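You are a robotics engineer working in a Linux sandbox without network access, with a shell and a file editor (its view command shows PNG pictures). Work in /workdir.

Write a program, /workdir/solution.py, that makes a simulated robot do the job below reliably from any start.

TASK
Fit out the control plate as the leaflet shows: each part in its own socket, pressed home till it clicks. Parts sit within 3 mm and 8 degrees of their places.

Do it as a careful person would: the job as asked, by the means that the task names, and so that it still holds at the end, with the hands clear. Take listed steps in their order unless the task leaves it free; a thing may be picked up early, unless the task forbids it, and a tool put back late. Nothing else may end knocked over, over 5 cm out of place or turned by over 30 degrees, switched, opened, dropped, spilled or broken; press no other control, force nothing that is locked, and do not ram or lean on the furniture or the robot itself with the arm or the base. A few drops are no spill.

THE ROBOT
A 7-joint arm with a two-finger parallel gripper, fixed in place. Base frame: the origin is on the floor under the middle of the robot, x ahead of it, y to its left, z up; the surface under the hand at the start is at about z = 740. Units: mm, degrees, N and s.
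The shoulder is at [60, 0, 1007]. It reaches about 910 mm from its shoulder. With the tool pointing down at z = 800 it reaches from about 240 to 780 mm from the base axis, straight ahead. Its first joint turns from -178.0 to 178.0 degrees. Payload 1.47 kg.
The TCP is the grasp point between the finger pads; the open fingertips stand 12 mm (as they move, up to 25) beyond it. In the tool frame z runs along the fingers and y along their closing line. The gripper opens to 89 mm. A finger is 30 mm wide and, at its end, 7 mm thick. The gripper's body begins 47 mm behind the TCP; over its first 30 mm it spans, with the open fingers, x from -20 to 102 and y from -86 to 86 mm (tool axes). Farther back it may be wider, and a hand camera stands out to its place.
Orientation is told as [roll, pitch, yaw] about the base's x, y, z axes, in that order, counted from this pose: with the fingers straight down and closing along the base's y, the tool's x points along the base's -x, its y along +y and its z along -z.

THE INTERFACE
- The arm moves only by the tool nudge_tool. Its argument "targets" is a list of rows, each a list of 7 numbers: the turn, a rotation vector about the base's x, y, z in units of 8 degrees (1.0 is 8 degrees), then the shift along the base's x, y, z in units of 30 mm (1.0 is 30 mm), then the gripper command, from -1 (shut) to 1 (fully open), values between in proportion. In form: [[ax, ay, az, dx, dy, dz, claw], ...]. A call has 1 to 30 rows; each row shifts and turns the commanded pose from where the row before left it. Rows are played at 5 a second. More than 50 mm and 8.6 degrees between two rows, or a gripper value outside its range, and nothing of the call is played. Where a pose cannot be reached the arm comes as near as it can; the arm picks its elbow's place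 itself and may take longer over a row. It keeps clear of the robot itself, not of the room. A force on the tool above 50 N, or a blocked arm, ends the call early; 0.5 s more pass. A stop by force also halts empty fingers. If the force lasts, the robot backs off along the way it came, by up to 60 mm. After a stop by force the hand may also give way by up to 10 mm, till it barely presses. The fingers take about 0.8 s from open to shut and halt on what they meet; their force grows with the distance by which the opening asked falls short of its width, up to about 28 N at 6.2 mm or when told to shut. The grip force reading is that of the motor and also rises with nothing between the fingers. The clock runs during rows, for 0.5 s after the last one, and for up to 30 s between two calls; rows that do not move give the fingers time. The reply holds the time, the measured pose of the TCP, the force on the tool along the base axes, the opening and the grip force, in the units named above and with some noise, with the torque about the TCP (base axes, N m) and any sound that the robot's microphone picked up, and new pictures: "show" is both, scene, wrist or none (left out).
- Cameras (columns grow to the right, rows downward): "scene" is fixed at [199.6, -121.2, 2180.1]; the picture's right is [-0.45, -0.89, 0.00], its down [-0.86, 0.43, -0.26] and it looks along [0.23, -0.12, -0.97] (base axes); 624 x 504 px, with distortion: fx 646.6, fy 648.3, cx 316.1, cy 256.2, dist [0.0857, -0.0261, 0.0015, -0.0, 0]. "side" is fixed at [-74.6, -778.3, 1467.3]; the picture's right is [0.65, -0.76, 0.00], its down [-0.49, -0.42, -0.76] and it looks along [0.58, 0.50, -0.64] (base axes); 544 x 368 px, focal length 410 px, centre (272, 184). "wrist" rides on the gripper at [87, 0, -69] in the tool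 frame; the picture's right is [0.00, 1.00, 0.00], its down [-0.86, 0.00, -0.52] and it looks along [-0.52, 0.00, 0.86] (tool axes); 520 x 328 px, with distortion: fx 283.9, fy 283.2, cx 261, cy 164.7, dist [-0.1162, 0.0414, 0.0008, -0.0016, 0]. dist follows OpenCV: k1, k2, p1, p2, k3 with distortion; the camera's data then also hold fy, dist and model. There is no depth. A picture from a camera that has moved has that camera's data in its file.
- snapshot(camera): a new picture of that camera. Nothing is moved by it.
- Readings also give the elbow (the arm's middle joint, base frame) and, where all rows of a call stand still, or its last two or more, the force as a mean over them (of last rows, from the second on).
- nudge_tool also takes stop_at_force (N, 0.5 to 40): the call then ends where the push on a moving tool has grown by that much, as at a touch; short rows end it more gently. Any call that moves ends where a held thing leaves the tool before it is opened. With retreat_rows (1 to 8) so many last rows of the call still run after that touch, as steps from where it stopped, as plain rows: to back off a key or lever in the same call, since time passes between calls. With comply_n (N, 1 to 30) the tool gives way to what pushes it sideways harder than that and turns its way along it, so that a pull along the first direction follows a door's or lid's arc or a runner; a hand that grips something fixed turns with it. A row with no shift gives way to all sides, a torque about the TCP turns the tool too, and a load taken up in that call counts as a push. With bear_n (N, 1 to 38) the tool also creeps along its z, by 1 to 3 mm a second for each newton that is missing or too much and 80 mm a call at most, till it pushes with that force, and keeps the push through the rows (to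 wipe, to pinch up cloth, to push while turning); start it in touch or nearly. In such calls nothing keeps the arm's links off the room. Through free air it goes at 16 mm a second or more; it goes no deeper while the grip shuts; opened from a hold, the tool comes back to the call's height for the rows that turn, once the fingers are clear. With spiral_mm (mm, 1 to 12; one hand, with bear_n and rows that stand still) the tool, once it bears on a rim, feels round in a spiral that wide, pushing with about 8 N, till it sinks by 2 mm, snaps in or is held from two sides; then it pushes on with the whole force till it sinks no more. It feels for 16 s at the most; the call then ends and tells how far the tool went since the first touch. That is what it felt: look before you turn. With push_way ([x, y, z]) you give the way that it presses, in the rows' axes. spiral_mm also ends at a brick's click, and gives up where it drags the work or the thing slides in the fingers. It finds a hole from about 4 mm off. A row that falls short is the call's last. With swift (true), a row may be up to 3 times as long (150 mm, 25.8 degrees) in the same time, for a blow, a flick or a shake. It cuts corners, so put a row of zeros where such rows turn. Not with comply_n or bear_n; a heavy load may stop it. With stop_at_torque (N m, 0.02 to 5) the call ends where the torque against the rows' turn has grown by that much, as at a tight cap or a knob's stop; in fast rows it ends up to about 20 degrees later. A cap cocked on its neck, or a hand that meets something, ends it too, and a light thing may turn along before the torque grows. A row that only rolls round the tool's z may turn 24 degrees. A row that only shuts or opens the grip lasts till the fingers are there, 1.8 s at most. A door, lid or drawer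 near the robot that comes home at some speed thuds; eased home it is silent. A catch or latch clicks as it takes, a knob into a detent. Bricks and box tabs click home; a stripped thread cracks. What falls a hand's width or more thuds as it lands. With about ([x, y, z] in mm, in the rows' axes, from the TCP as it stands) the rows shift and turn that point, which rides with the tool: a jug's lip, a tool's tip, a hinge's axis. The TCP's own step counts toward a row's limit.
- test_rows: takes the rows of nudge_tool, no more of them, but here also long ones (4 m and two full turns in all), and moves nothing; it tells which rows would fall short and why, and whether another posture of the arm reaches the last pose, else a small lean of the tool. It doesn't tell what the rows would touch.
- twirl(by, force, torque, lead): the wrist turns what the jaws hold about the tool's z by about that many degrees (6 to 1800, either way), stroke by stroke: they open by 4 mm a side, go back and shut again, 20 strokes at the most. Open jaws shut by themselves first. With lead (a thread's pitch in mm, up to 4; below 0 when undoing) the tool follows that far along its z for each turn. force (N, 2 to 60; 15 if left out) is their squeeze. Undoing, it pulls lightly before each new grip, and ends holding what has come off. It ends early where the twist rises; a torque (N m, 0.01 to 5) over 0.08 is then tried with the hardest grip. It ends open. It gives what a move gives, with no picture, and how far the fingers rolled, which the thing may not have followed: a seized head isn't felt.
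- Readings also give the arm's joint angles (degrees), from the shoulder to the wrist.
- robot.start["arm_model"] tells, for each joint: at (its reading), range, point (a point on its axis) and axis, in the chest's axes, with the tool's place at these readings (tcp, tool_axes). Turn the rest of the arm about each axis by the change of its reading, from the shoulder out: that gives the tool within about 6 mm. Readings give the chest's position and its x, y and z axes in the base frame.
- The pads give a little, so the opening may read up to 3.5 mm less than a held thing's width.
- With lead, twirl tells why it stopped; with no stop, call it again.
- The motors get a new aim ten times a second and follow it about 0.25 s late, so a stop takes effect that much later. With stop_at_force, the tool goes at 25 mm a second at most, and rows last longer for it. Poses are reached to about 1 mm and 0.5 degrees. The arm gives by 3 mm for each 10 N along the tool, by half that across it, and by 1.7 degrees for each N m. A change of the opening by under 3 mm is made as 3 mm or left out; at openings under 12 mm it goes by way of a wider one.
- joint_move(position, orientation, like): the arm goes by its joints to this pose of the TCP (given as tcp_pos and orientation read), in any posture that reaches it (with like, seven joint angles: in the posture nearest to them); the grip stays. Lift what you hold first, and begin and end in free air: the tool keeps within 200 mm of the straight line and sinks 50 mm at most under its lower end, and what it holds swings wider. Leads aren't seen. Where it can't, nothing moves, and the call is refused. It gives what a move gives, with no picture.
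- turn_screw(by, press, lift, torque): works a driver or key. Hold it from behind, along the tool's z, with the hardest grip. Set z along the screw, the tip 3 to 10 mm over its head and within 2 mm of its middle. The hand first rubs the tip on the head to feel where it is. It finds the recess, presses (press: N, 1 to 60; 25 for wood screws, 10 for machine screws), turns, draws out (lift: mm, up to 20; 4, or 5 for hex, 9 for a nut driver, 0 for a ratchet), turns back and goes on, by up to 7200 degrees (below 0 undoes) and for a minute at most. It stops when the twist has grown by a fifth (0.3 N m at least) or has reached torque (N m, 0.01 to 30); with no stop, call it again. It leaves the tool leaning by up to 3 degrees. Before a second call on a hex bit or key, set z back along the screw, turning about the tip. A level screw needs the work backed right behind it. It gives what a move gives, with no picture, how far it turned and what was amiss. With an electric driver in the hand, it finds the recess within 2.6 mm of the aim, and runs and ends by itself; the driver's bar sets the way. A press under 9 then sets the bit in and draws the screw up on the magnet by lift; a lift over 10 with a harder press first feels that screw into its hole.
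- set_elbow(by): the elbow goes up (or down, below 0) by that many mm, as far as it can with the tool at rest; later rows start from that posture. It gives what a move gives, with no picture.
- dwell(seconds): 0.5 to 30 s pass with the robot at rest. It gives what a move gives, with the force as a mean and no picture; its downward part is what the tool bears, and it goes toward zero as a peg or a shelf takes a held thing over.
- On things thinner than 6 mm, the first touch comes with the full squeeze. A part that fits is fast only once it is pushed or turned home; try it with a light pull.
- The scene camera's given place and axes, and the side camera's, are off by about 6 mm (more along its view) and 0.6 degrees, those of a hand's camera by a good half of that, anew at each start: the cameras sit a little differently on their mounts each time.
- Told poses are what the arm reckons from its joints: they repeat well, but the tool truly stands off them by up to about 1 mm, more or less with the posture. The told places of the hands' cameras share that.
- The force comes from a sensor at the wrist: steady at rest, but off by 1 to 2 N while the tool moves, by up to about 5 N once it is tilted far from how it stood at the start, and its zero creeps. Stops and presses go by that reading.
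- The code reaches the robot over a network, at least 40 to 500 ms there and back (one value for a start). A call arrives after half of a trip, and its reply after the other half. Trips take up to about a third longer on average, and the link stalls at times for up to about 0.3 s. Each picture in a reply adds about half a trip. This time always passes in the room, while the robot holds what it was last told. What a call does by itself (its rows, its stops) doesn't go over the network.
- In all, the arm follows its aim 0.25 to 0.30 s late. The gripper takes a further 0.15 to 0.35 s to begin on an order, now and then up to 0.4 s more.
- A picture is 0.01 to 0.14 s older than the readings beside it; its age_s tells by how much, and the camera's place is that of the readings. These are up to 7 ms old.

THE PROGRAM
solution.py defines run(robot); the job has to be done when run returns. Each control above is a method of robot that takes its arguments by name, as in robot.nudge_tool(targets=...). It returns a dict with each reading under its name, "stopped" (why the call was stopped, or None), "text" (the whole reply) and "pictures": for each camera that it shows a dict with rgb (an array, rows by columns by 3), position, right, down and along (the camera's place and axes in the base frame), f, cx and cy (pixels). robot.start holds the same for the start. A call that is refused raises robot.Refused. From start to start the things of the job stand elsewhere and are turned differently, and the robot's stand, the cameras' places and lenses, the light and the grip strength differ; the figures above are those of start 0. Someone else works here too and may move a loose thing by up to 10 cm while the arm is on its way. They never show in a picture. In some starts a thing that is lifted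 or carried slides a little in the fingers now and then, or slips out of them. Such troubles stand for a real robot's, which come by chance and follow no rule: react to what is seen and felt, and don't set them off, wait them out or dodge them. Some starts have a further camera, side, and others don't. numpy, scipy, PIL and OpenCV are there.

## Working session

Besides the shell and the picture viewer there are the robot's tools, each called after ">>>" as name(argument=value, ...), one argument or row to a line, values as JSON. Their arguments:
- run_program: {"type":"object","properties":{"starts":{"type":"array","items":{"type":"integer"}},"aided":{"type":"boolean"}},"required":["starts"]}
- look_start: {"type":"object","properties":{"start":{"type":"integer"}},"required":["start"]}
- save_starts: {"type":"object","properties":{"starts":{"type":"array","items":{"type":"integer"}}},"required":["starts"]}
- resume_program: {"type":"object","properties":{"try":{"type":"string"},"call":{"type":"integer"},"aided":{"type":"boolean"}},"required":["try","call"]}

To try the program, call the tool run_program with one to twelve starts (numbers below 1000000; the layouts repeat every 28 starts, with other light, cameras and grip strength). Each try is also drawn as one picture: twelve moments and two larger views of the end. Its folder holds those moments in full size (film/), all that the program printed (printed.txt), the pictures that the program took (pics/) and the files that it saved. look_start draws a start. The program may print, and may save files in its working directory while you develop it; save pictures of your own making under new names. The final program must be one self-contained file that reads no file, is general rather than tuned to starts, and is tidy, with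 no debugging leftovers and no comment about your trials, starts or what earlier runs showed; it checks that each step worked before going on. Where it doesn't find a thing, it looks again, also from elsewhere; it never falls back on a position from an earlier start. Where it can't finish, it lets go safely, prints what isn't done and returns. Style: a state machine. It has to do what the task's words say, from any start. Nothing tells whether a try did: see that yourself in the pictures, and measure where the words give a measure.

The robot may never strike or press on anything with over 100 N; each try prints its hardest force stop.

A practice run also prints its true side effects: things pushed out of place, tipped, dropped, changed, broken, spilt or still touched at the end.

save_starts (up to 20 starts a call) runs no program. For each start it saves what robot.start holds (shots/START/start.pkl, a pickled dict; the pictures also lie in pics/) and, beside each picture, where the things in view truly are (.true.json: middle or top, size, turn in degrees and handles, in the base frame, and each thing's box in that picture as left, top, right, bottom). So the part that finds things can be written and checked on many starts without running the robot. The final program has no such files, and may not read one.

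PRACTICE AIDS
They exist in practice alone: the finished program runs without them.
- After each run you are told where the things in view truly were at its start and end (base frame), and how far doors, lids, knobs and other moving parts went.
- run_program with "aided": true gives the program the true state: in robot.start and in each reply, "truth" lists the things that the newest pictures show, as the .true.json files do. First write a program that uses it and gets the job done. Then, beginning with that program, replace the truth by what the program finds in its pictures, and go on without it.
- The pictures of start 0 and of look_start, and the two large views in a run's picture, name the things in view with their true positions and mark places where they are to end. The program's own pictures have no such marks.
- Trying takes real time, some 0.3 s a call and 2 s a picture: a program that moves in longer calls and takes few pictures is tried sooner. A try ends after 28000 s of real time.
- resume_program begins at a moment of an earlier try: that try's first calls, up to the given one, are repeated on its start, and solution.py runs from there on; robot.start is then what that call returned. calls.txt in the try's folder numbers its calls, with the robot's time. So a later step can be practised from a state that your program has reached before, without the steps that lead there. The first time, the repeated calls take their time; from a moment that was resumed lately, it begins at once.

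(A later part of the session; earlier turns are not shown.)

```bash
cd /workdir && cat src/z_main.py
```

```text
# ------------------------------------------------------------------ the job

class State(enum.Enum):
    SURVEY = enum.auto()
    CALIBRATE = enum.auto()
    CHOOSE = enum.auto()
    FIND = enum.auto()
    SEARCH = enum.auto()
    PLAN = enum.auto()
    APPROACH = enum.auto()
    GRASP = enum.auto()
    CARRY = enum.auto()
    SET_DOWN = enum.auto()
    LOST = enum.auto()
    INSERT = enum.auto()
    CHECK = enum.auto()
    PRESS = enum.auto()
    INSPECT = enum.auto()
    DONE = enum.auto()


MOST_SETBACKS = 24
MOST_SURVEYS = 24


class Job:
    """The state machine. Each state is the method of its name, and returns the next state."""

    def __init__(self, robot):
        self.arm = Arm(robot)
        pickle.dump(dict(robot.start, pictures=None), open("start.pkl", "wb"))  #dbg
        self.room = Room(self.arm.kinematics)
        self.mount, self.bench_colour, self.calibrated = np.eye(4), None, False
        self.overviews, self.surveys, self.inspections = [], 0, 0
        self.part, self.move, self.hand, self.seat = None, None, None, None
        self.aside, self.misses = False, []
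        self.searches = self.dead_ends = self.presses = 0

    def run(self):
        state = State.SURVEY
        try:
            while state is not State.DONE:
                log(int(self.arm.reply["time_s"]), f"#{self.arm.calls}", state.name, self.part.name if self.part else "")  #dbg
                state = getattr(self, state.name.lower())()
        finally:
            self.finish()

    # -------------------------------------------------------------- looking and travelling

    def view(self, tag="", show="wrist"):
        arm = self.arm
        arm.play(arm.still(2), show=show)
        view = View(arm.pictures["wrist"], arm.tool, self.mount, self.bench_colour)
        view.screens = [(fingers_model(arm.opening), arm.tool)]
        self.bench_colour = view.bench if self.bench_colour is None else self.bench_colour
        self.dump(tag)  #dbg
        return view
    def dump(self, tag):  #dbg
        for camera, p in self.arm.pictures.items():  #dbg
            self.shots = getattr(self, "shots", 0) + 1  #dbg
            state = [(t.name, t.at, t.known, t.fitted, getattr(t, "dropped", 0)) for t in self.room.holders + self.room.parts]  #dbg
            name = f"v{self.shots:03d}_{tag}_{self.part.name if self.part else camera}.pkl".replace(" ", "-")  #dbg
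            pickle.dump(dict(p, tool=self.arm.tool if camera == "wrist" else None, opening=self.arm.opening, tag=tag, truth=self.arm.reply.get("truth"), mount=self.mount, plate=self.room.plate, state=state, colour=self.bench_colour, hand=self.hand, part=self.part and self.part.name, strangers=self.room.strangers, fixed=[f.at for f in self.room.fixtures], seat=self.seat, q=self.arm.joints), open(name, "wb"))  #dbg
        log("   v", self.shots, tag)  #dbg

    def sight(self, tag=""):
        """A new view to seek the part in: against the bench with all else masked or,
        if it was dropped, against all that it may lie on."""
        view, part, room = self.view(tag), self.part, self.room
        if part.dropped:
            return Sight(view, scenery=room.scenery(part))
        others = [thing.box() for thing in room.known(part) if thing.known and not thing.fitted]
        return Sight(view, room.fixed_boxes() + others)

    def holding(self):
        return self.hand is not None and abs(self.arm.opening - self.move.width) < 4

    def travel(self, goal):
        """Goes round and over things to a pose; tells whether it got there with what it holds."""
        arm, load, carried = self.arm, np.zeros((0, 3)), None
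        if self.hand is not None:
            carried, load = self.part, self.part.load(self.hand)
        elif arm.opening < 80 and arm.tool[2, 3] > self.room.bench + 100:
            arm.grip(FULL_OPENING)
        if max(gap(arm.tool, goal)) > 12:
            route = self.room.route(arm.joints, goal, arm.opening, self.room.obstacles(carried), load)
            if route is None or carried: log("   route", self.room.way if route else "NO ROUTE")  #dbg
            if route is None or (route[0] > 1 and not arm.rise(route[0], 25)) or not arm.swing(route[1]):
                return False
        return arm.move(goal, 25) and (carried is None or self.holding())

    def look_at(self, target, distance, spin=0, leans=(10, 25, 40, 55)):
        """Goes where the hand's camera sees a point, facing so many degrees off outward."""
        tool = self.room.viewpoint(target, distance, self.outward(target) + spin, leans)
        return tool is not None and self.travel(tool)

    def outward(self, place):
        return heading(place - self.arm.kinematics.shoulder)

    def setback(self, state, why):
        """Goes on with a state after something went amiss, unless this part has had too many tries."""
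        print(f"{self.part.name}: {why}")
        self.part.setbacks += 1
        if self.part.setbacks < MOST_SETBACKS:
            return state
        self.let_go()
        return State.CHOOSE

    def let_go(self):
        """Leaves a held part on the bench, as gently as can be."""
        arm, room = self.arm, self.room
        if self.holding():
            move = Planner(room, self.part).way_down(arm.joints, self.hand, self.move.width)
            if move:
                self.travel(room.over_goal(self.part, move) @ self.hand)
        if self.hand is not None:
            self.release_below()

    def release_below(self):
        """Lowers what may still be between the fingers till it touches, and opens them.
        The part is taken to lie below them, on the face that was lowest."""
        arm, part, room = self.arm, self.part, self.room
        arm.play(arm.still(4))
        if arm.opening > 2:
            arm.feel(shifted(arm.tool, Z * (room.bench + 22 - arm.tool[2, 3])), 3, 4)
            arm.grip(arm.opening + 12)
        at = arm.tool @ inverse(self.hand)
        rest = max(part.rests(), key=lambda rest: rest[2] @ at[2, :3])
        level = turn(Z, turn_vector(at[:3, :3] @ rest.T)[2]) @ rest
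        part.at = room.resting(part.model, apply(at, part.model.middle)[:2], level)
        part.known, part.dropped, self.hand = False, True, None
        arm.rise(HOVER)

    # -------------------------------------------------------------- taking stock

    def survey(self):
        """Looks the bench over from high above, and finds the plate and the parts."""
        arm, room = self.arm, self.room
        self.surveys += 1
        if self.surveys > MOST_SURVEYS:
            return State.DONE
        if arm.tool[2, 3] < room.bench + 250 and room.plate is not None:
            self.travel(hand_pose((400, 0, room.bench + 340), 0, 20))
        self.overviews, offset = [], 11 * (self.surveys % 3 - 1)
        for k, (azimuth, reach, lean) in enumerate(((-66, 580, 33), (-22, 580, 33), (22, 580, 33), (66, 580, 33),
                                                    (30, 390, 20), (-30, 390, 20))):
            place = arm.kinematics.shoulder * (1, 1, 0) + reach * direction(azimuth + offset) + (room.bench + 360) * Z
            arm.swing([arm.joints, arm.kinematics.solve(hand_pose(place, azimuth + offset, lean))])
            self.overviews.append(self.view("survey", "both" if k in (0, 3) else "wrist"))
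            if "scene" in arm.pictures:
                self.overviews.append(View(arm.pictures["scene"]))
        room.chart = Chart([Sight(view) for view in self.overviews], room.bench)
        found = find_plate(room, [view for view in self.overviews if view.tool is not None])
        log("   plate", found.pose[:3, 3], heading(found.pose[:3, 0]), found.support)  #dbg
        if found.support < 0.3:
            print("the plate is not found")
            return State.SURVEY
        unmoved = self.calibrated and among(found.pose, [room.plate], 5, 2) and self.hand is None
        if not unmoved:
            room.place_plate(found.pose)
        self.take_stock()
        if not unmoved:
            return State.CALIBRATE
        return State.FIND if self.part.at is not None else self.setback(State.SEARCH, "not seen")

    def take_stock(self):
        """Enters the loose things anew from the overviews. One that they do not show keeps its old place."""
        room = self.room
        for view in self.overviews:
            if view.tool is not None:
                view.pose = view.told @ self.mount
            else:
                seen = fit(room.assembly(), room.plate, [view], (15, 15, 0.1, 0.01, 0.01, 0.7), (7, 4, 2, 1)).pose
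                view.pose = room.plate @ inverse(seen) @ view.pose
        loose = [thing for thing in room.holders + room.parts
                 if not thing.fitted and (thing is not self.part or self.hand is None)]
        before = [(thing.at, thing.known) for thing in loose]
        for thing in loose:
            thing.at, thing.known = None, False
        room.chart = Chart([Sight(view) for view in self.overviews], room.bench)
        take_stock(room, self.overviews)
        log("   stock", *[f"{t.name}:{getattr(t, 'score', 0):.2f}" for t in loose if t.at is not None and getattr(t, "score", 0) < 0.7], *[t.name + ":MISSING" for t in loose if t.at is None])  #dbg
        log("   fixtures", *[f"{f.dbg[1].support:.2f}/{f.dbg[2].support:.2f}" for f in room.fixtures], "strangers", len(room.strangers))  #dbg
        for thing, (at, known) in zip(loose, before):
            if thing.at is None:
                thing.at = at
            elif known and np.linalg.norm(apply(thing.at, thing.model.middle) - apply(at, thing.model.middle)) < 12:
                thing.at, thing.known = at, True

    def calibrate(self):
        """Measures the plate's pose and the hand camera's place from views all round the plate."""
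        room, views = self.room, []
        for spin, lean in ((0, 20), (75, 15), (150, -10), (0, -10), (-75, 15), (-150, -10)):
            if self.look_at(room.plate[:3, 3], 245, spin, (lean, lean + 15, lean + 30)):
                views.append(self.view("plate"))
        mount, found = fit_mount(room.assembly(), room.plate, views, self.mount) if len(views) > 2 else (None, None)
        if found is not None: log("   calib", len(views), small_motion(mount) * [1, 1, 1, 57.3, 57.3, 57.3], found.pose[:3, 3], heading(found.pose[:3, 0]), found.support)  #dbg
        if found is None or found.support < 0.5:
            print("the plate could not be measured")
            return State.SURVEY
        room.bench, self.mount, self.calibrated = found.pose[2, 3], mount, True
        room.place_plate(found.pose)
        self.take_stock()
        return State.CARRY if self.hand is not None else State.CHOOSE

    # -------------------------------------------------------------- finding a part

    def choose(self):
        """Takes up the next part of the leaflet. The cover does not go over a missing fuse."""
        fuses_in = all(part.fitted for part in self.room.parts if part.axis is X)
        todo = [part for part in self.room.parts if not part.fitted and part.setbacks < MOST_SETBACKS
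                and (fuses_in or part.name != "fuse cover")]
        if not todo:
            return State.INSPECT
        self.part, self.aside, self.misses = todo[0], False, []
        self.searches = self.dead_ends = self.presses = 0
        if self.part.clicked:
            self.seat = self.part.at
            return State.PRESS
        return State.FIND if self.part.at is not None else State.SURVEY

    def find(self):
        """Looks at the part from above, and from its keyed side too unless it lies as it was put out."""
        part, room = self.part, self.room
        if not self.look_at(apply(part.at, part.model.middle), 240):
            return self.setback(State.SEARCH, "cannot be looked at")
        sights = [self.sight("find")]
        found = locate(part, sights, room, 150)
        if part.dropped or (found.convincing and not part.stands):
            self.report(found)  #dbg
            if found.convincing:
                part.at, part.known = found.pose, False
            middle = apply(part.at, part.model.middle)
            if self.look_at(middle, 200, self.keyed_side() if found.convincing else 80, (-15, 0, 20, 45)):
                found = locate(part, sights + [self.sight("key")], room, 50 if found.convincing else 150)
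        self.report(found)  #dbg
        if not found.convincing:
            return self.setback(State.SEARCH, "not where it was")
        part.at, part.known = found.pose, True
        notice_moves(room, sights[0].view, part)
        return State.PLAN
    def report(self, found):  #dbg
        m = self.part.model.middle; rival = [r.merit for r in locate.results if not same_turn(self.part, r.pose, found.pose)]  #dbg
        log("   found", apply(found.pose, m) - apply(self.part.at, m), gap(found.pose, self.part.at)[1], "up", found.pose[2, :3].round(2), found.support, found.colour, "rival", max(rival, default=0) - found.merit, "key", getattr(read_key, "margin", "")); read_key.margin = ""  #dbg

    def keyed_side(self):
        """How many degrees off outward the side lies that tells the part's way round."""
        at = self.part.at
        outward = self.outward(at[:3, 3])
        if abs(at[2, 2]) < 0.7:
            return wrap(heading(-at[:3, 2]) - outward)
        return wrap(heading(at[:3, 1] if self.part.stands else at[:3, 0]) - outward, 180)

    def search(self):
        """Looks, in turn, round the place where the part was, over the whole bench and over the plate."""
        part, room = self.part, self.room
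        self.searches += 1
        if part.at is None or self.searches % 3 == 2:
            return State.SURVEY
        part.dropped |= self.searches > 2
        places = [apply(part.at, part.model.middle)] if self.searches % 3 else apply(room.plate, [(-70, 0, 20), (70, 0, 20)])
        for place in places:
            sights = [self.sight("search") for spin in (60, -60) if self.look_at(place, 300, spin, (15, 30, 45))]
            for group in [[sight] for sight in sights] + [sights] * (part.dropped and len(sights) > 1):
                found = locate(part, group, room, 350 if self.searches % 3 else 1500)
                self.report(found)  #dbg
                if found.convincing:
                    part.at, part.known = found.pose, False
                    return State.FIND
        return self.setback(State.SEARCH, "not found")

    # -------------------------------------------------------------- fetching it

    def plan(self):
        """Finds the part's next move. Where another part is in the way, that one is set aside first."""
        part, planner = self.part, Planner(self.room, self.part)
        self.move = planner.plan(self.arm.joints, self.aside)
        if self.move is None:
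            self.dead_ends += 1
            if self.dead_ends > 5:
                part.setbacks = MOST_SETBACKS
            elif self.dead_ends > 1 and not self.aside and (blocker := planner.blocker(self.arm.joints)):
                state = self.setback(State.FIND, f"the {blocker.name} is in the way")
                self.part, self.aside = blocker, True
                return state
            return self.setback(State.SURVEY if self.dead_ends == 3 else State.FIND, "no way to take it")
        lean = lambda t: round(heading([-t[2, 2], t[2, 0]])); m = self.move  #dbg
        log("   move", self.part.at[:3, 3].round(), lean(self.part.at @ m.hand), m.opening, m.width, m.release, "fit" if m.fits else (lean(m.goal @ m.hand), m.goal[:2, 3].round()))  #dbg
        return State.APPROACH

    def approach(self):
        """Goes over the part, and makes sure of its pose from there."""
        part, room, move = self.part, self.room, self.move
        if not self.travel(Planner(room, part).hover(part.at @ move.hand)):
            part.vain.append(part.at @ move.hand)
            return self.setback(State.FIND, "not reached")
        if self.arm.opening < 80:
            self.arm.grip(FULL_OPENING)
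        sight = self.sight("approach")
        found = confirm(part, sight, room)
        self.report(found)  #dbg
        turned = part.spun_back(found.pose)
        shift, spin = gap(turned, part.at)
        if not found.convincing or shift > 25 or spin > 25:
            part.vain.append(part.at @ move.hand)
            part.at, part.known = found.pose if found.convincing else part.at, False
            part.dropped |= bool(part.former)
            return self.setback(State.FIND, "has moved")
        if not same_turn(part, turned, found.pose):
            part.at = found.pose
            return self.setback(State.PLAN, "stands the other way round")
        part.at = turned
        moved = notice_moves(room, sight.view, part)
        return self.setback(State.PLAN, "things have shifted") if moved or shift > 5 or spin > 10 else State.GRASP

    def grasp(self):
        """Takes the part and lifts it a little. One that holds fast in its socket is home already."""
        arm, part, move = self.arm, self.part, self.move
        tool = part.at @ move.hand
        arm.aim_fingers(move.opening)
        arm.play(arm.rows(shifted(tool, Z * 42), 8) + arm.still(3))
        arm.feel(shifted(tool, Z * 8), 5, 7)
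        if arm.feel(tool, 2, 6) and arm.tool[2, 3] > tool[2, 3] + 2:
            return self.give_up_grasp("the fingers met something")
        arm.settle(tool, 0.6)
        arm.grip(0)
        log("   grip", arm.tool[:3, 3] - tool[:3, 3], arm.opening, arm.reply["grasp_force"], arm.force)  #dbg
        if abs(arm.opening - move.width) > 3:
            arm.grip(move.opening)
            return self.give_up_grasp("not gripped as meant")
        self.hand = move.hand @ pose(apply(inverse(tool), arm.tool[:3, 3]) * (1, 0, 1))
        self.lifted = arm.reply["time_s"]  #dbg
        if not arm.feel(shifted(arm.tool, Z * LIFT), 4, 10) or not self.holding():
            return State.CARRY if self.holding() else State.LOST
        log("   resists", arm.tool[:3, 3] - tool[:3, 3], arm.force, arm.stopped)  #dbg
        self.seat = self.room.plate @ part.seat
        if arm.tool[2, 3] > tool[2, 3] + 4 or np.linalg.norm(part.at[:3, 3] - self.seat[:3, 3]) > 2.5:
            return State.CARRY if arm.rise(10, 3) and self.holding() else State.LOST
        part.clicked = True
        return self.leave_in_socket()

    def give_up_grasp(self, why):
        self.arm.rise(HOVER)
        self.part.vain.append(self.part.at @ self.move.hand)
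        self.part.known, self.part.dropped = False, True
        return self.setback(State.FIND, why)

    def goal(self):
        return self.room.plate @ self.move.goal if self.move.fits else self.move.goal

    def carry(self):
        """Takes the part over its goal, and sees how it sits in the fingers there."""
        arm, part, room, move = self.arm, self.part, self.room, self.move
        if not self.travel(room.over_goal(part, move) @ self.hand):
            return self.put_back("no way to its place") if self.holding() else State.LOST
        view = self.view("held")
        if not self.holding():
            return State.LOST
        view.light = 0.3
        found = locate_in_hand(part, arm.tool @ inverse(self.hand), Sight(view), room, bool(self.misses))
        log("   held", small_motion(inverse(arm.tool) @ found.pose @ self.hand) * [1, 1, 1, 57.3, 57.3, 57.3], found.support, found.colour)  #dbg
        slid = sum(gap(found.pose, arm.tool @ inverse(self.hand)))
        self.hand, part.at = inverse(found.pose) @ arm.tool, found.pose
        view.screens.append((part.model, found.pose))
        view.light = 1.0
        if move.fits:
            plate = locate_plate(view, room)
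            log("   plate", (plate.pose @ move.goal - self.goal())[:3, 3], gap(plate.pose, room.plate)[1], plate.support)  #dbg
            if plate.support < 0.3:
                return self.setback(State.SURVEY, "the plate is not where it was")
            self.seat = plate.pose @ move.goal
            room.place_plate(plate.pose)
        else:
            notice_moves(room, view, part)
        entered = shifted(self.goal() @ self.hand, Z * (min(3.5, part.depth / 2) if move.fits else 0))
        if Planner(room, part).space(entered, move.release, move.width) < (-0.7 if move.fits else 1) and part.stands:
            return self.put_back("no room for the hand")
        if slid > 9:
            return self.setback(State.CARRY, "slid in the fingers")
        return State.INSERT if move.fits else State.SET_DOWN

    def put_back(self, why):
        """Makes for a place on the bench where the part can be gripped anew."""
        move = Planner(self.room, self.part).way_down(self.arm.joints, self.hand, self.move.width)
        if move is None:
            self.release_below()
            return self.setback(State.FIND, why)
        self.move = move
        return self.setback(State.CARRY, why)

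    def set_down(self):
        arm, part = self.arm, self.part
        tool = self.goal() @ self.hand
        if not arm.feel(shifted(tool, Z * 3), 3, 5):
            arm.settle(shifted(tool, Z * 3), 0.7)
            arm.feel(shifted(tool, -Z * 12), 0.7, 2.5)
        part.former.append(self.goal())
        if "blocked" in str(arm.stopped):
            return self.put_back("the arm met something")
        arm.ease()
        if not self.holding():
            return State.LOST
        log("   set", arm.tool[:3, 3] - tool[:3, 3], arm.force)  #dbg
        arm.grip(self.move.release)
        part.at, part.known, self.hand = self.goal(), not part.dropped, None
        arm.rise(35, 8)
        state = State.CHOOSE if self.aside else State.FIND if part.dropped else State.PLAN
        return self.setback(state, "was set down once more") if len(part.former) > 5 else state

    def lost(self):
        log("   lost after", self.arm.reply["time_s"] - self.lifted, "height", apply(self.arm.tool @ inverse(self.hand), self.part.model.hull)[:, 2].min() - self.room.bench, "on plate", apply(inverse(self.room.plate), self.arm.tool[:3, 3]), self.arm.opening)  #dbg
        self.release_below()
        return self.setback(State.FIND, "slipped out of the fingers")

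    # -------------------------------------------------------------- fitting it

    def push_rows(self, tool):
        """Rows down to a pose and beyond. They bear a little towards the base, as the arm gives outward."""
        inward = -direction(self.outward(tool[:3, 3]))
        return self.arm.rows(tool, 1.2) + self.arm.rows(shifted(tool, 10 * (0.2 * inward - Z)), 1.2, tool)

    def insert(self):
        """Pushes the held part into its socket till it clicks. After a miss it aims a little aside,
        or feels round for the socket; a part that keeps missing is set down and looked at anew."""
        arm, part, clicks = self.arm, self.part, self.arm.clicks
        home = self.seat @ self.hand @ pose(X * part.lead)
        tool = shifted(home, self.likeliest_offset() - 0.3 * direction(self.outward(home[:3, 3])))
        ready = shifted(tool, Z * (part.depth + 2.5))
        arm.move(ready, 4)
        arm.settle(ready, 0.45)
        if not self.holding():
            return State.LOST
        log("   ready", arm.tool[:3, 3] - home[:3, 3], "aim", tool[:3, 3] - home[:3, 3])  #dbg
        if len(self.misses) % 3 == 2 and part.axis is not X:
            arm.play(arm.still(10), bear_n=part.push, spiral_mm=2.5, push_way=[0, 0, -1])
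            log("   spiral", arm.tool[:3, 3] - home[:3, 3], arm.force, arm.stopped)  #dbg
        elif not (part.depth > 12 and arm.feel(shifted(tool, Z * 5), 2.5, 6)):
            arm.play(self.push_rows(tool), stop_at_force=part.push)
        off = arm.tool[:3, 3] - home[:3, 3]
        log("   pushed", off, arm.force, arm.clicks - clicks)  #dbg
        if arm.clicks == clicks and off[2] < part.catch and self.holding():
            arm.ease()
            arm.play(self.push_rows(shifted(arm.tool, -Z * 3)), stop_at_force=part.push + 6)
            log("   again", arm.tool[:3, 3] - home[:3, 3], arm.force, arm.clicks - clicks)  #dbg
        arm.ease()
        part.clicked = arm.clicks > clicks
        if part.clicked or off[2] < part.catch or not self.holding():
            return self.leave_in_socket()
        arm.rise(part.depth + 7 - off[2], 3)
        self.misses.append(off)
        if len(self.misses) < 6:
            return self.setback(State.CARRY, "stayed on the rim of its socket")
        self.misses, part.dropped = [], True
        return self.put_back("does not go into its socket")

    def likeliest_offset(self):
        """Where the socket most likely is from where it was seen, given the places at which
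        the part has missed it. A fuse can only miss lengthwise."""
        steps = np.linspace(-2, 2, 21)
        places = np.array(list(itertools.product(steps, [0] if self.part.axis is X else steps, [0]))) @ self.seat[:3, :3].T
        odds = np.exp(-(places ** 2).sum(1))
        for missed in self.misses:
            odds *= 1 - 0.9 * np.exp(-1.4 * ((places - missed)[:, :2] ** 2).sum(1))
        return places[odds.argmax()]

    def leave_in_socket(self):
        self.arm.grip(self.move.release)
        self.part.at, self.part.known, self.hand, self.presses = self.seat, True, None, 0
        self.arm.rise(HOVER, 8)
        return State.CHECK

    def check(self):
        """Sees whether the part that was let go of is home."""
        part = self.part
        self.arm.grip(FULL_OPENING)
        height, lean, found = seating(part, self.seat, [Sight(self.view("check"))], self.room)
        log("   seen", height, lean, found.support, found.colour, part.clicked)  #dbg
        seen = found.support > 0.35
        if part.clicked and (self.presses or (seen and height < 2.5 and lean < 6)):
            part.fitted = True
            print(f"{part.name}: fitted")
            return State.CHOOSE
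        if self.presses < 2 and (part.clicked or (seen and height < part.catch + 1)):
            return State.PRESS
        part.known, part.dropped = False, True
        return self.setback(State.FIND, "did not go home")

    def press(self):
        """Presses the part home with the tips of the shut fingers, and feels whether its top is where it should be."""
        arm, part, clicks = self.arm, self.part, self.arm.clicks
        self.presses += 1
        planner, top = Planner(self.room, part), apply(self.seat, (*part.thumb, part.model.high[2])) + Z * tip_reach(0)
        spins = (0, 180) if part.axis is X else (0, 180, 90, -90)
        tools = [hand_pose(top, heading(self.seat[:3, 0]) + spin) for spin in spins]
        tool = min((tool for tool in tools if planner.space(tool, 0, 0) > 0), key=planner.wrist_cost, default=None)
        if tool is None or not self.travel(shifted(tool, Z * (HOVER - 10))):
            return self.setback(State.CHECK, "cannot be pressed")
        arm.grip(0)
        if not arm.feel(shifted(tool, Z * (part.catch + 3)), 4, 5):
            arm.play(self.push_rows(tool), stop_at_force=part.push + 4 * self.presses)
        height = arm.tool[2, 3] - tool[2, 3]
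        log("   pressed", arm.tool[:3, 3] - tool[:3, 3], arm.force, arm.clicks - clicks)  #dbg
        part.clicked = (part.clicked or arm.clicks > clicks) and -3.5 < height < 2
        arm.rise(HOVER - 10 - height, 6)
        return State.CHECK

    # -------------------------------------------------------------- the end

    def inspect(self):
        """Looks the plate over for parts that have come up again, to have them pressed."""
        room, self.part, sights = self.room, None, []
        self.inspections += 1
        if self.inspections > 2:
            return State.DONE
        for x, y in ((-70, 40), (70, 40), (70, -40), (-70, -40)):
            place = apply(room.plate, (x, y, 30))
            if self.look_at(place, 200, wrap(heading(room.plate[:3, 1] * y) - self.outward(place)), (-12, 0, 45, 60)):
                view = self.view("inspect")
                view.pose = room.plate @ inverse(locate_plate(view, room).pose) @ view.pose
                sights.append(Sight(view))
        doubtful = []
        for part in room.fitted():
            if sights and part.axis is not X:
                height, lean, found = seating(part, part.at, sights, room)
                log("   inspect", part.name, height, lean, found.support, found.colour)  #dbg
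                doubtful += [part] * bool(height > 1.8 or lean > 5 or found.support < 0.25)
        for part in doubtful:
            print(f"{part.name}: may have come up")
            part.fitted = False
        return State.CHOOSE if doubtful else State.DONE

    def finish(self):
        """Lets go, takes the hand clear and tells how things stand."""
        if self.room.plate is not None:
            self.let_go()
            if not self.travel(hand_pose((380, 0, self.room.bench + 260), 0)):
                self.arm.rise(80)
        left = [part.name for part in self.room.parts if not part.fitted]
        print("not done: " + ", ".join(left) if left else "all parts are fitted")


def run(robot):
    Job(robot).run()
```

```bash
cd /workdir && cat src/i_find.py
```

```text
# ------------------------------------------------------------------ finding things in pictures

ON_BENCH = (6, 6, 0.3, 0.2, 0.2, 10)
ANYHOW = (4, 4, 4, 10, 10, 10)


def silhouettes(view, boxes, grow=0.0):
    """The pixels that boxes cover."""
    mask = np.zeros((view.height, view.width), np.uint8)
    for at, halves in boxes:
        local = apply(inverse(view.pose) @ at, shell(-halves - grow, halves + grow, 45))
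        local = local[(local[:, 2] > 5) & (np.hypot(local[:, 0], local[:, 1]) < 3 * local[:, 2])]
        if len(local) > 2:
            cv2.fillConvexPoly(mask, cv2.convexHull(view.pixels(local).round().astype(np.int32)), 1)
    return mask > 0


def scenery_likeness(view, scenery):
    """How well each pixel agrees with what the (model, pose) pairs would show at or next to it."""
    grid = np.stack(np.meshgrid(np.arange(0.5, view.width, 2), np.arange(0.5, view.height, 2)), -1)
    paints = trace(view, scenery, grid.reshape(-1, 2))[2].reshape(grid.shape[:2]).astype(np.uint8)
    paints = cv2.resize(paints, (view.width, view.height), interpolation=cv2.INTER_NEAREST)
    alike = np.zeros(paints.shape)
    for paint in np.unique(paints):
        near = cv2.dilate((paints == paint).astype(np.uint8), np.ones((3, 3))) > 0
        seen = view.tone[near]
        alike[near] = np.maximum(alike[near], likeness(seen, PAINT_RGB[paint], 0.35, 1.1) if paint else bench_likeness(seen))
    return alike


class Sight:
    """A view in which things are sought by their colours, against the bench or the scenery given.
    The fingers, and the boxes given, hide part of it."""

    def __init__(self, view, hiding=(), grow=1.5, scenery=None):
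        self.view, self.layers = view, {}
        hidden = silhouettes(view, hiding, grow)
        for model, at in view.screens:
            for corners, _ in model.pieces:
                outline = cv2.convexHull(view.project(apply(at, corners)).round().astype(np.int32))
                cv2.fillConvexPoly(hidden.view(np.uint8), outline, 1)
        self.shown = 1 - cv2.dilate(hidden.astype(np.float32), np.ones((3, 3)))
        self.ground = bench_likeness(view.tone) if scenery is None else scenery_likeness(view, scenery)
        self.stack = np.dstack([view.tone, self.ground]).astype(np.float32)

    def likeness(self, seen, paint, darkest, brightest):
        """As `likeness`, allowing for a strong colour that is brighter than the camera can tell."""
        rgb = PAINT_RGB[paint]
        clipped = np.minimum(rgb, 255 * PAINT_RGB[0] / self.view.bench)
        clipped = np.where(rgb.min(-1, keepdims=True) < 110, clipped, rgb)
        alike = likeness(seen, rgb, darkest, brightest)
        return alike if (clipped == rgb).all() else np.maximum(alike, likeness(seen, clipped, 0.85, 1.15))

    def layer(self, paint):
        """How much more each pixel looks like a paint than like the background."""
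        if paint not in self.layers:
            darkest = 0.9 if PAINTS[paint] == "clear" else 0.8 * shade(paint, 0)
            self.layers[paint] = (self.likeness(self.view.tone, paint, darkest, 1.2) - self.ground) * self.shown
        return self.layers[paint]

    def blobs(self, model, bench):
        """Patches that have a model's colours and about its size: (pixel, area, place on the bench)."""
        _, _, paints, areas = model.skin
        shares = np.bincount(paints, areas) / areas.sum()
        own = np.max([self.layer(paint) for paint in np.flatnonzero(shares > 0.03)], axis=0) > 0.3
        main = self.layer(shares.argmax()) > 0.3
        if PAINTS[shares.argmax()] == "clear":
            own |= self.layer(PAINTS.index("white")) > 0.3
        own = cv2.morphologyEx(own.astype(np.uint8), cv2.MORPH_CLOSE, np.ones((3, 3)))
        own = cv2.morphologyEx(own, cv2.MORPH_OPEN, np.ones((3, 3)))
        count, labels, stats, centres = cv2.connectedComponentsWithStats(own, connectivity=4)
        size = np.sort(model.high - model.low)
        places = self.view.on_plane(centres, bench + size[0] / 2)
        local = apply(inverse(self.view.pose), places)
        area = stats[:, 4] * local[:, 2] ** 3 / np.linalg.norm(local, axis=1) / self.view.f.prod()
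        good = (area > 0.25 * size[0] * size[1]) & (area < 2.4 * size[1] * size[2]) & (np.arange(count) > 0)
        good &= np.bincount(labels[main], minlength=count) > 0.15 * stats[:, 4]
        return [(centres[k], stats[k, 4], places[k]) for k in np.flatnonzero(good)]

    def spread(self, model, poses):
        """For each pose and point of the skin: its pixel, its shade, the area it shows with,
        and how much it differs from the bench."""
        points, normals, paints, areas = model.skin
        relative = inverse(self.view.pose) @ poses
        local = points @ relative[:, :3, :3].transpose(0, 2, 1) + relative[:, None, :3, 3]
        facing = -(normals @ relative[:, :3, :3].transpose(0, 2, 1) * local).sum(2)
        shown = areas * np.maximum(facing, 0) * self.view.f.prod() / np.maximum(local[..., 2], 20) ** 3
        eyes = np.einsum("pij,pi->pj", poses[:, :3, :3], self.view.pose[:3, 3] - poses[:, :3, 3]) - model.middle
        shown *= model.in_sight[(eyes @ SIDES.T).argmax(1)]
        light = shade(paints, poses[:, 2, :3] @ normals.T)
        differs = np.where((paints == PAINTS.index("clear")) & (light < 0.85), 0.15, 1.0)
        return self.view.pixels(local), light, shown, differs

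    def agreement(self, model, pixels, light, shown, differs, blob_area=0):
        """From 0 to 1: how well the picture's colours bear out each pose."""
        seen, paints = self.view.sample(pixels, self.stack), model.skin[2]
        visible = self.view.sample(pixels, self.shown) * self.view.inside(pixels)
        alike = self.likeness(seen, paints, 0.8 * self.view.light * light ** 1.6, np.minimum(1.35 * light, 1.2))
        if paints[0] == PAINTS.index("clear"):
            alike = np.maximum(alike, 0.8 * self.likeness(seen, PAINTS.index("white"), 0.8, 1.2))
        gain = (shown * visible * differs * (alike - 0.7 * seen[..., 3])).sum(1)
        return gain / np.maximum((shown * differs * (0.3 + 0.7 * visible)).sum(1), blob_area + 1e-6)

    def score(self, model, poses, whole=False):
        """The agreement for each pose; if `whole`, a pose that covers less of the picture scores less."""
        pixels, light, shown, differs = self.spread(model, np.array(poses))
        return self.agreement(model, pixels, light, shown, differs, whole * (shown * differs).sum(1).max())

    def poses_on(self, thing, blob, rests, room, step=10):
        """The poses in which a thing may make a blob, with their scores, the best first."""
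        centre, area, place = blob
        poses = np.array([room.resting(thing.model, place[:2], turn(Z, yaw) @ rest) for rest in rests
                          for yaw in range(0, thing.alike if rest[2, 2] > 0.9 else 360, step)])
        pixels, light, shown, differs = self.spread(thing.model, poses)
        weights = (shown * differs)[..., None]
        offset = centre - (pixels * weights).sum(1) / weights.sum(1)
        nudges = 0.06 * np.sqrt(area) * np.array([(0, 0), (1, 1), (1, -1), (-1, 1), (-1, -1)])
        scores = np.array([self.agreement(thing.model, pixels + (offset + n)[:, None], light, shown, differs, area)
                           for n in nudges])
        for at, shift in zip(poses, offset + nudges[scores.argmax(0)]):
            middle = apply(at, thing.model.middle)
            at[:3, 3] += self.view.on_plane(self.view.project(middle) + shift, middle[2]) - middle
        return [(scores[:, k].max(), poses[k]) for k in np.argsort(-scores.max(0))]


class Chart:
    """The bench from above, pieced together from views."""

    CELL = 5.0

    def __init__(self, sights, bench):
        self.sights, self.bench = sights, bench
        self.cells = np.stack(np.meshgrid(np.arange(120, 1100, self.CELL), np.arange(-950, 950, self.CELL),
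                                          indexing="ij"), -1)
        seen, shown = self.gather(0)
        votes = (shown & (seen[..., 3] > 0.5)).sum(0)
        self.clear = cv2.morphologyEx((votes > 0).astype(np.uint8), cv2.MORPH_OPEN, np.ones((3, 3)))
        self.clear = cv2.morphologyEx(self.clear, cv2.MORPH_CLOSE, np.ones((3, 3)))
        _, labels, stats, _ = cv2.connectedComponentsWithStats(self.clear, connectivity=4)
        rows, columns = np.nonzero(labels == 1 + stats[1:, 4].argmax())
        corners = cv2.boxPoints(cv2.minAreaRect(np.column_stack([columns, rows]).astype(np.float32)))
        self.top = cv2.fillConvexPoly(np.zeros_like(self.clear), corners.round().astype(np.int32), 1)
        self.on_top = cv2.distanceTransform(np.pad(self.top, 1), cv2.DIST_L2, 3)[1:-1, 1:-1] * self.CELL
        self.tall = np.zeros_like(self.clear)

    def gather(self, height, sights=None):
        """What each view shows of the cells at a height over the bench, and whether it shows them."""
        points = np.dstack([self.cells, np.full(self.cells.shape[:2], self.bench + height)])
        seen, shown = [], []
        for sight in sights or self.sights:
            local = apply(inverse(sight.view.pose), points)
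            pixels = sight.view.pixels(local)
            seen.append(sight.view.sample(pixels, sight.stack))
            shown.append(sight.view.inside(pixels) & (local[..., 2] > 0) & (sight.view.sample(pixels, sight.shown) > 0.9))
        return np.array(seen), np.array(shown)

    def cell(self, places):
        index = np.round((places[..., :2] - self.cells[0, 0]) / self.CELL).astype(int)
        return tuple(np.clip(index, 0, np.array(self.top.shape) - 1).T)

    def inland(self, places):
        """How far places are from the bench's edge."""
        return self.on_top[self.cell(places)]

    def holds(self, place):
        """Whether a place is on the bench and not under something tall."""
        return self.inland(place) > self.CELL and not self.tall[self.cell(place)]

    def plate_poses(self, model):
        """Where the plate, with bare bench around it, matches the views best."""
        seen, shown = self.gather(16)
        weights = shown * np.array([0.15 if s.view.tool is None else 1 for s in self.sights])[:, None, None]
        picture = (seen[..., :3] * weights[..., None]).sum(0) / (weights.sum(0)[..., None] + 1e-6) * (1, 3, 3)
        picture = cv2.GaussianBlur(picture.astype(np.float32), (0, 0), 1)
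        grid = np.stack(np.meshgrid(*[np.arange(-38, 39) * self.CELL] * 2, [-1e5], indexing="ij"), -1)[:, :, 0]
        found = []
        for yaw in range(0, 360, 5):
            at = flat_pose(0, 0, 0, yaw)
            face = model.cast(at, 1e5 * Z, unit(grid.reshape(-1, 3)))[1].reshape(grid.shape[:2])
            pattern = PAINT_TONES[np.where(face < 0, 0, model.paints[face])] * np.float32((1, 3, 3))
            mask = (np.abs(grid @ at[:3, :2]) < (158, 103)).all(2).astype(np.float32)
            match = cv2.matchTemplate(picture, cv2.GaussianBlur(pattern, (0, 0), 1), cv2.TM_CCOEFF_NORMED, mask=mask)
            match[(self.on_top[38:-38, 38:-38] < 70) | ~(match < 1)] = -1
            for _ in range(2):
                _, best, _, (column, row) = cv2.minMaxLoc(match)
                found.append((best, flat_pose(*self.cells[row + 38, column + 38], self.bench, yaw)))
                cv2.circle(match, (column, row), 20, -1, -1)
        self.found = sorted(found, key=lambda item: -item[0])  #dbg
        return [at for _, at in sorted(found, key=lambda item: -item[0])]

    def fixture_poses(self, fixture):
        """Where a fixture's paint covers the bench over its width, with bare bench before and beside it."""
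        seen, shown = self.gather(0)
        painted = (likeness(seen, PAINT_RGB[PAINTS.index(fixture.paint)], 0.4, 1.25) * shown).sum(0) / (shown.sum(0) + 1e-6)
        picture = ((painted + 0.3 - 1.3 * self.clear) * self.top).astype(np.float32)
        grid = np.stack(np.meshgrid(*[np.arange(-52, 53) * self.CELL] * 2, indexing="ij"), -1)
        found = []
        for yaw in range(-60, 61, 3):
            x, y = (grid @ turn(Z, yaw)[:2, :2]).transpose(2, 0, 1)
            inside, near = ((x > -rim) & (x < 90) & (np.abs(y) < fixture.width / 2 + rim) for rim in (0, 25))
            match = cv2.filter2D(picture, -1, (2.0 * inside - near) / near.sum(), borderType=cv2.BORDER_CONSTANT)
            _, best, _, (column, row) = cv2.minMaxLoc(match)
            found.append((best, flat_pose(*self.cells[row, column], self.bench, yaw)))
        self.found = sorted(found, key=lambda item: -item[0])  #dbg
        return [at for _, at in sorted(found, key=lambda item: -item[0])]

    def tall_boxes(self, sights):
        """Boxes around any large thing on the bench that is not hidden from the sights."""
        blocked = (self.on_top > 10) & (self.clear == 0) & self.gather(0, sights)[1].any(0)
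        core = cv2.morphologyEx(blocked.astype(np.uint8), cv2.MORPH_OPEN, np.ones((15, 15)))
        blocked = cv2.morphologyEx(blocked.astype(np.uint8), cv2.MORPH_OPEN, np.ones((6, 6)), anchor=(2, 2))
        self.tall = blocked & cv2.dilate(core, np.ones((15, 15)))
        found = []
        for row in range(0, len(self.tall) - 2, 3):
            edges = np.flatnonzero(np.diff(self.tall[row:row + 3].max(0), prepend=0, append=0))
            for a, b in edges.reshape(-1, 2):
                middle = (self.cells[row, a] + self.cells[row + 2, b - 1]) / 2
                found.append((pose((*middle, self.bench + 135)), np.array([1.5 * self.CELL, (b - a) * self.CELL / 2, 135])))
        return found

    def spots(self):
        """Places on the bare bench, well away from its edges."""
        return self.cells[::3, ::3][((self.on_top > 60) & (self.clear > 0))[::3, ::3]]


def sightings(thing, sights, room):
    """Where the views may show a thing lying as usual: (score, pose), the best first."""
    found = []
    for sight in sights:
        for blob in sight.blobs(thing.model, room.bench):
            if room.chart.holds(blob[2]):
                score, at = sight.poses_on(thing, blob, [thing.lies], room)[0]
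                score = max(score, 0) * (0.75 if sight.view.tool is None else 1)
                found.append((score, blob[1] * score ** 3, at, apply(at, thing.model.middle)))
    groups = []
    for score, detail, at, middle in sorted(found, key=lambda item: -item[1]):
        group = next((g for g in groups if np.linalg.norm(g[2] - middle) < 25), None)
        if group is None:
            groups.append(([score], at, middle))
        else:
            group[0].append(score)
    scored = [(max(scores) + 0.1 * min(sum(scores) - max(scores), 1.5), at) for scores, at, _ in groups]
    return sorted(scored, key=lambda item: -item[0])


def assign(things, sights, room, least=0.3):
    """Shares out the sightings among the things so that they agree best."""
    places, options = [], {}
    for row, thing in enumerate(things):
        for score, at in sightings(thing, sights, room):
            middle = apply(at, thing.model.middle)[:2]
            column = next((k for k, place in enumerate(places) if np.linalg.norm(place - middle) < 25), len(places))
            places += [middle] * (column == len(places))
            options.setdefault((row, column), (score, at))
    scores = np.zeros((len(things), len(places) + 1))
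    for cell, (score, _) in options.items():
        scores[cell] = score if score > least else 0
    for row, column in zip(*linear_sum_assignment(scores, maximize=True)):
        if scores[row, column]:
            things[row].at = options[row, column][1]
            things[row].score = scores[row, column]  #dbg


def find_plate(room, views):
    """The best fit of the plate, with what is fitted on it, to the views."""
    model = room.assembly()
    guesses = [room.plate] * (room.plate is not None)
    for at in room.chart.plate_poses(model):
        if len(guesses) < 4 and not among(at, guesses, 20, 10):
            guesses.append(at)
    return max((fit(model, at, views, (10, 10, 2, 0.1, 0.1, 4), (5, 3, 1.5), spacing=4) for at in guesses),
               key=lambda found: found.support)


def find_fixtures(room, views):
    """Places the leaflet and the bins, in the end by the hand's camera alone."""
    for fixture in room.fixtures:
        found = max((fit(fixture.model, at, views, (10, 10, 0.1, 0.01, 0.01, 3), (8, 5, 3), spacing=5)
                     for at in room.chart.fixture_poses(fixture)[:3]), key=lambda found: found.support)
        near = fit(fixture.model, found.pose, [view for view in views if view.tool is not None],
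                   (2, 2, 0.1, 0.01, 0.01, 0.5), (5, 3, 1.5), spacing=5)
        fixture.dbg = (room.chart.found[0], found, near)  #dbg
        if max(found.support, near.support) > 0.25:
            fixture.at = near.pose


def locate_plate(view, room):
    """The fit of the plate to one near view, which takes out the arm's error in that posture."""
    return fit(PLATE, room.plate, [view], (1.5, 1.5, 0.6, 0.1, 0.1, 0.3), (3, 1.5, 1), spacing=3,
               around=[(part.model, part.at) for part in room.fitted()])


def take_stock(room, views):
    """Enters in the room the loose things and the obstacles that views from high above show."""
    def unexplained():
        return [Sight(view, room.fixed_boxes() + [thing.box() for thing in room.known()]) for view in views]

    find_fixtures(room, views)
    assign([holder for holder in room.holders if holder.at is None], unexplained(), room, 0.45)
    card = next(part for part in room.parts if not part.stands)
    if card.at is None and not card.dropped and room.holders[0].at is not None:
        card.at = room.holders[0].at @ pose(CARD_IN_BLOCK)
    sights = unexplained()
    room.chart.tall_boxes(sights)
    assign([part for part in room.parts if part.at is None and (part.stands or part.dropped)], sights, room)
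    room.strangers = room.chart.tall_boxes(unexplained())


@dataclass
class Found:
    pose: np.ndarray
    support: float
    colour: float

    @property
    def merit(self):
        return self.support + self.colour

    @property
    def convincing(self):
        return self.support > 0.4 and self.colour > 0.3 and self.merit > 1.0


def same_turn(thing, a, b, within=25):
    """Whether two poses of a thing have, as far as its shape tells, the same orientation."""
    if thing.axis is Z:
        return angle_between(a[:3, 2], b[:3, 2]) < within
    return any(gap(a @ pose(rotation=turn(Z, spin)), b)[1] < within for spin in range(0, 360, thing.alike))


def colour_scores(model, poses, sights, whole=False):
    return np.mean([sight.score(model, poses, whole) for sight in sights], axis=0)


def varied(thing, at, shifts, turns):
    """Poses made by shifting a thing and turning it about its middle."""
    middle = apply(at, thing.model.middle)
    return [pose(middle + shift, spin) @ pose(-middle) @ at for shift in shifts for spin in turns]


def nearby(thing, at):
    shifts = [(dx, dy, 0) for dx in range(-8, 9, 4) for dy in range(-8, 9, 4)]
    return varied(thing, at, shifts, [turn(Z, spin) for spin in (0, -8, 8)])


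def rolled_up(part, at):
    """The pose of a round part that lies on its side, rolled till its usual side is upward."""
    if part.axis is None or abs(at[2, :3] @ part.axis) > 0.9:
        return at
    options = [at @ pose(part.model.middle, turn(part.axis, roll)) @ pose(-part.model.middle) for roll in range(360)]
    return max(options, key=lambda option: option[2, :3] @ (Z if part.axis is X else X))


def read_key(part, at, sights):
    """The pose turned about the part's own axis to agree with its label or pointer, where these show."""
    views = [sight.view for sight in sights if unit(sight.view.pose[:3, 3] - at[:3, 3]) @ at[:3, 2] > 0.55]
    if views and part.letters is not None:
        inked, blank = (sum(view.sample(view.project(apply(at, part.letters * (1, side, 1))), view.tone)[:, 0].mean()
                            for view in views) for side in (1, -1))
        read_key.margin = blank - inked  #dbg
        return at @ pose(rotation=turn(Z, 180 * (inked > blank + 0.03)))
    if views and part.axis is Z and part.alike == 360:
        turned = [at @ pose(rotation=turn(Z, spin)) for spin in range(0, 360, 4)]
        at = turned[colour_scores(part.model, turned, sights).argmax()]
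        return fit(part.model, at, views, (0.5, 0.5, 0.3, 0.2, 0.2, 10), (2, 1.2, 1), at[:3, :3], 1.2).pose
    return at


def refine(part, at, sights, spread=ON_BENCH, axes=np.eye(3), around=(), widths=(5, 2.5, 1.2)):
    """Fits a part's edges from a rough pose, and judges the result."""
    found = fit(part.model, at, [sight.view for sight in sights], spread, widths, axes, 1.8, around)
    return Found(found.pose, found.support, colour_scores(part.model, [found.pose], sights)[0])


def keyed(part, found, sights, around):
    """A result turned about the part's own axis to agree with its label or pointer, and judged anew."""
    at = read_key(part, found.pose, sights)
    return found if at is found.pose else refine(part, at, sights, around=around, widths=())


def distinct(part, guesses, options, count, apart=6, turned=25):
    """Adds to the guesses the best of the scored options that differ from them."""
    options = sorted(options, key=lambda option: -option[0])
    for score, at in options:
        if len(guesses) >= count or score < max(0.2, options[0][0] - 0.2):
            break
        middle = apply(at, part.model.middle)
        if not any(np.linalg.norm(apply(other, part.model.middle) - middle) < apart and same_turn(part, at, other, turned)
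                   for other in guesses):
            guesses.append(at)
    return guesses


def tumbles(part, sights, room, blobs):
    """Rough poses, with their scores, of a part that lies anyhow on other things and makes one of the blobs."""
    model, random = part.model, np.random.default_rng(0)
    turns = Rotation.random(900, random_state=0).as_matrix()

    def scored(middles, rotations):
        poses = np.array([pose(middle - rotation @ model.middle, rotation) for middle, rotation in zip(middles, rotations)])
        return poses, colour_scores(model, poses, sights, whole=True)

    places = np.array([view.on_plane(pixel, room.bench + height) for view, pixel in blobs for height in range(8, 90, 7)])
    if not len(places):
        return []
    merit = scored(np.repeat(places, 12, axis=0), np.tile(turns[:12], (len(places), 1, 1)))[1].reshape(-1, 12).mean(1)
    first = places[merit.argmax()]
    second = places[np.where(np.linalg.norm(places - first, axis=1) > 30, merit, -1).argmax()]
    poses, scores = scored(np.repeat([first, second], len(turns), axis=0), np.tile(turns, (2, 1, 1)))
    for size in (1, 0.7, 0.4):
        best = np.repeat(poses[np.argsort(-scores)[:30]], 20, axis=0) if size == 1 else np.repeat(poses, 20, axis=0)
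        noise = size * random.normal(size=(len(best), 6)) * (np.arange(len(best)) % 20 > 0)[:, None]
        poses, scores = scored(best[:, :3, :3] @ model.middle + best[:, :3, 3] + 3 * noise[:, :3],
                               Rotation.from_rotvec(0.15 * noise[:, 3:]).as_matrix() @ best[:, :3, :3])
        kept = scores.reshape(-1, 20).argmax(1) + np.arange(0, len(scores), 20)
        poses, scores = poses[kept], scores[kept]
    return list(zip(scores, poses))


def locate(part, sights, room, reach):
    """The best pose for a part within reach of where it was, with a liking for the expected one.
    One that was dropped may lie on other things, which takes two views to tell."""
    scenery = room.scenery(part) if part.dropped else ()
    close = nearby(part, part.at)
    guesses = [part.at, close[colour_scores(part.model, close, sights).argmax()]]
    if not part.stands:
        guesses += [at @ pose(rotation=turn(Z, 180)) for at in guesses]
    rests = [rest for rest in part.rests() if part.stands or abs(rest[2, 2]) < 0.5]
    blobs = [(sight, blob) for sight in sights for blob in sight.blobs(part.model, room.bench)
             if np.linalg.norm(blob[2][:2] - part.at[:2, 3]) < reach]
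    options = [option for sight, blob in blobs for option in sight.poses_on(part, blob, rests, room)]
    results = [refine(part, at, sights, around=scenery) for at in distinct(part, guesses, options, 13)]
    if part.dropped and len(sights) > 1:
        seat = room.plate @ part.seat
        guesses = [shifted(seat, Z * part.depth * share) @ pose(rotation=turn(Z, spin))
                   for share in (0.3, 1) for spin in (0, 180) if gap(seat, part.at)[0] < reach]
        options = tumbles(part, sights, room, [(sight.view, blob[0]) for sight, blob in blobs])
        results += [refine(part, at, sights, ANYHOW, around=scenery, widths=(5, 3, 2, 1.2))
                    for at in guesses + distinct(part, [], options, 10, 5, 18)]

    def liking(found):
        usual = found.pose[2, :3] @ part.lies[2] > 0.9 and not part.dropped and (part.stands or room.in_block(found.pose))
        expected = part.known and same_turn(part, found.pose, part.at)
        lowest, level = apply(found.pose, part.model.hull)[:, 2].min() - room.bench, np.abs(found.pose[2, :3]).max() > 0.9999
        return (found.merit + 0.15 * usual + 0.1 * expected - 0.04 * (found.pose[2, 2] < -0.9)
                + 0.08 * (level and abs(lowest) < 1) + 0.05 * min(lowest + 2, 0))

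    results = [keyed(part, found, sights, scenery) for found in results]
    locate.results = results  #dbg
    best = max(results, key=liking)
    return Found(rolled_up(part, best.pose), best.support, best.colour)


def confirm(part, sight, room):
    """The part's pose where it is still about where it was measured, else the best one around there."""
    found = refine(part, part.at, [sight], (2, 2, 0.3, 0.2, 0.2, 3), around=room.scenery(part) if part.dropped else (),
                   widths=(3, 1.5, 1))
    locate.results = [found]  #dbg
    if found.convincing and found.support > 0.55 or (part.dropped and found.support > 0.45 and found.colour > 0.2):
        return Found(read_key(part, found.pose, [sight]), max(found.support, 0.55), max(found.colour, 0.55))
    return locate(part, [sight], room, 130)


def locate_in_hand(part, at, sight, room, jarred):
    """The pose of a held part, which may have slid along the pads or turned between them. One view
    tells small slides poorly, so the part is taken to sit as it did, unless it was `jarred` or clearly does not."""
    def fitted(guess, along, pitch):
        return refine(part, guess, [sight], (2.5, 0.3, along, 0.3, pitch, 0.4), axes, [(PLATE, room.plate)], (4, 2.5, 1.5, 1))

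    axes = sight.view.tool[:3, :3]
    shifts = [axes @ (dx, 0, dz) for dx in range(-12, 13, 3) for dz in range(-9, 16, 3)]
    poses = varied(part, at, shifts, [turn(axes[:, 1], pitch) for pitch in range(-32, 33, 8)])
    guesses = distinct(part, [at], list(zip(sight.score(part.model, poses), poses)), 9, 3.5, 9)
    firm, slid = fitted(at, 0.06, 0.15), fitted(at, 2, 0.15)
    results = [(0.08 * (gap(firm.pose, at)[0] < 1), firm), (0.04, slid)] + [(0, fitted(guess, 2, 4)) for guess in guesses]
    return max(results, key=lambda result: result[0] * (not jarred) + 1.4 * result[1].support + 0.6 * result[1].colour
               - 0.007 * sum(gap(result[1].pose, at)))[1]


def seating(part, seat, sights, room):
    """How high a part stands over its seat and how far it leans, with the fit that tells so."""
    around = [(PLATE, room.plate)] + [(other.model, other.at) for other in room.fitted() if other is not part]
    results = [refine(part, shifted(seat, Z * height), sights, (0.5, 0.5, 3, 3, 3, 1.5), around=around, widths=(4, 2, 1))
               for height in (0, 3.5, part.depth)]
    found = max(results, key=lambda found: found.merit - 0.01 * (found.pose[2, 3] - seat[2, 3]))
    return found.pose[2, 3] - seat[2, 3], angle_between(found.pose[:3, 2] if part.axis is not X else
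                                                        np.cross(found.pose[:3, 0], seat[:3, 1]), Z), found


def notice_moves(room, view, without):
    """Updates the things that a view shows elsewhere than they were; tells whether there were any."""
    def covered(thing):
        pixels = view.project(apply(thing.at, thing.model.skin[0]))
        return (view.sample(pixels[None], sight.shown) * view.inside(pixels)).mean() < 0.6

    sight = Sight(view, room.fixed_boxes() + [without.box()])
    loose = [thing for thing in room.known(without) if thing.stands and not thing.fitted]
    unseen = [thing for thing in loose if sight.score(thing.model, nearby(thing, thing.at)).max() < 0.35]
    rest = Sight(view, room.fixed_boxes() + [thing.box() for thing in room.known() if thing not in unseen], 5)
    moved = False
    for thing in unseen:
        for score, at in sightings(thing, [rest], room)[:1]:
            if score > (0.8 if covered(thing) else 0.62) and 6 < np.linalg.norm(at[:2, 3] - thing.at[:2, 3]) < 125:
                log("  noticed", thing.name, at[:3, 3] - thing.at[:3, 3], score)  #dbg
                thing.at, thing.known, moved = at, False, True
    return moved
```

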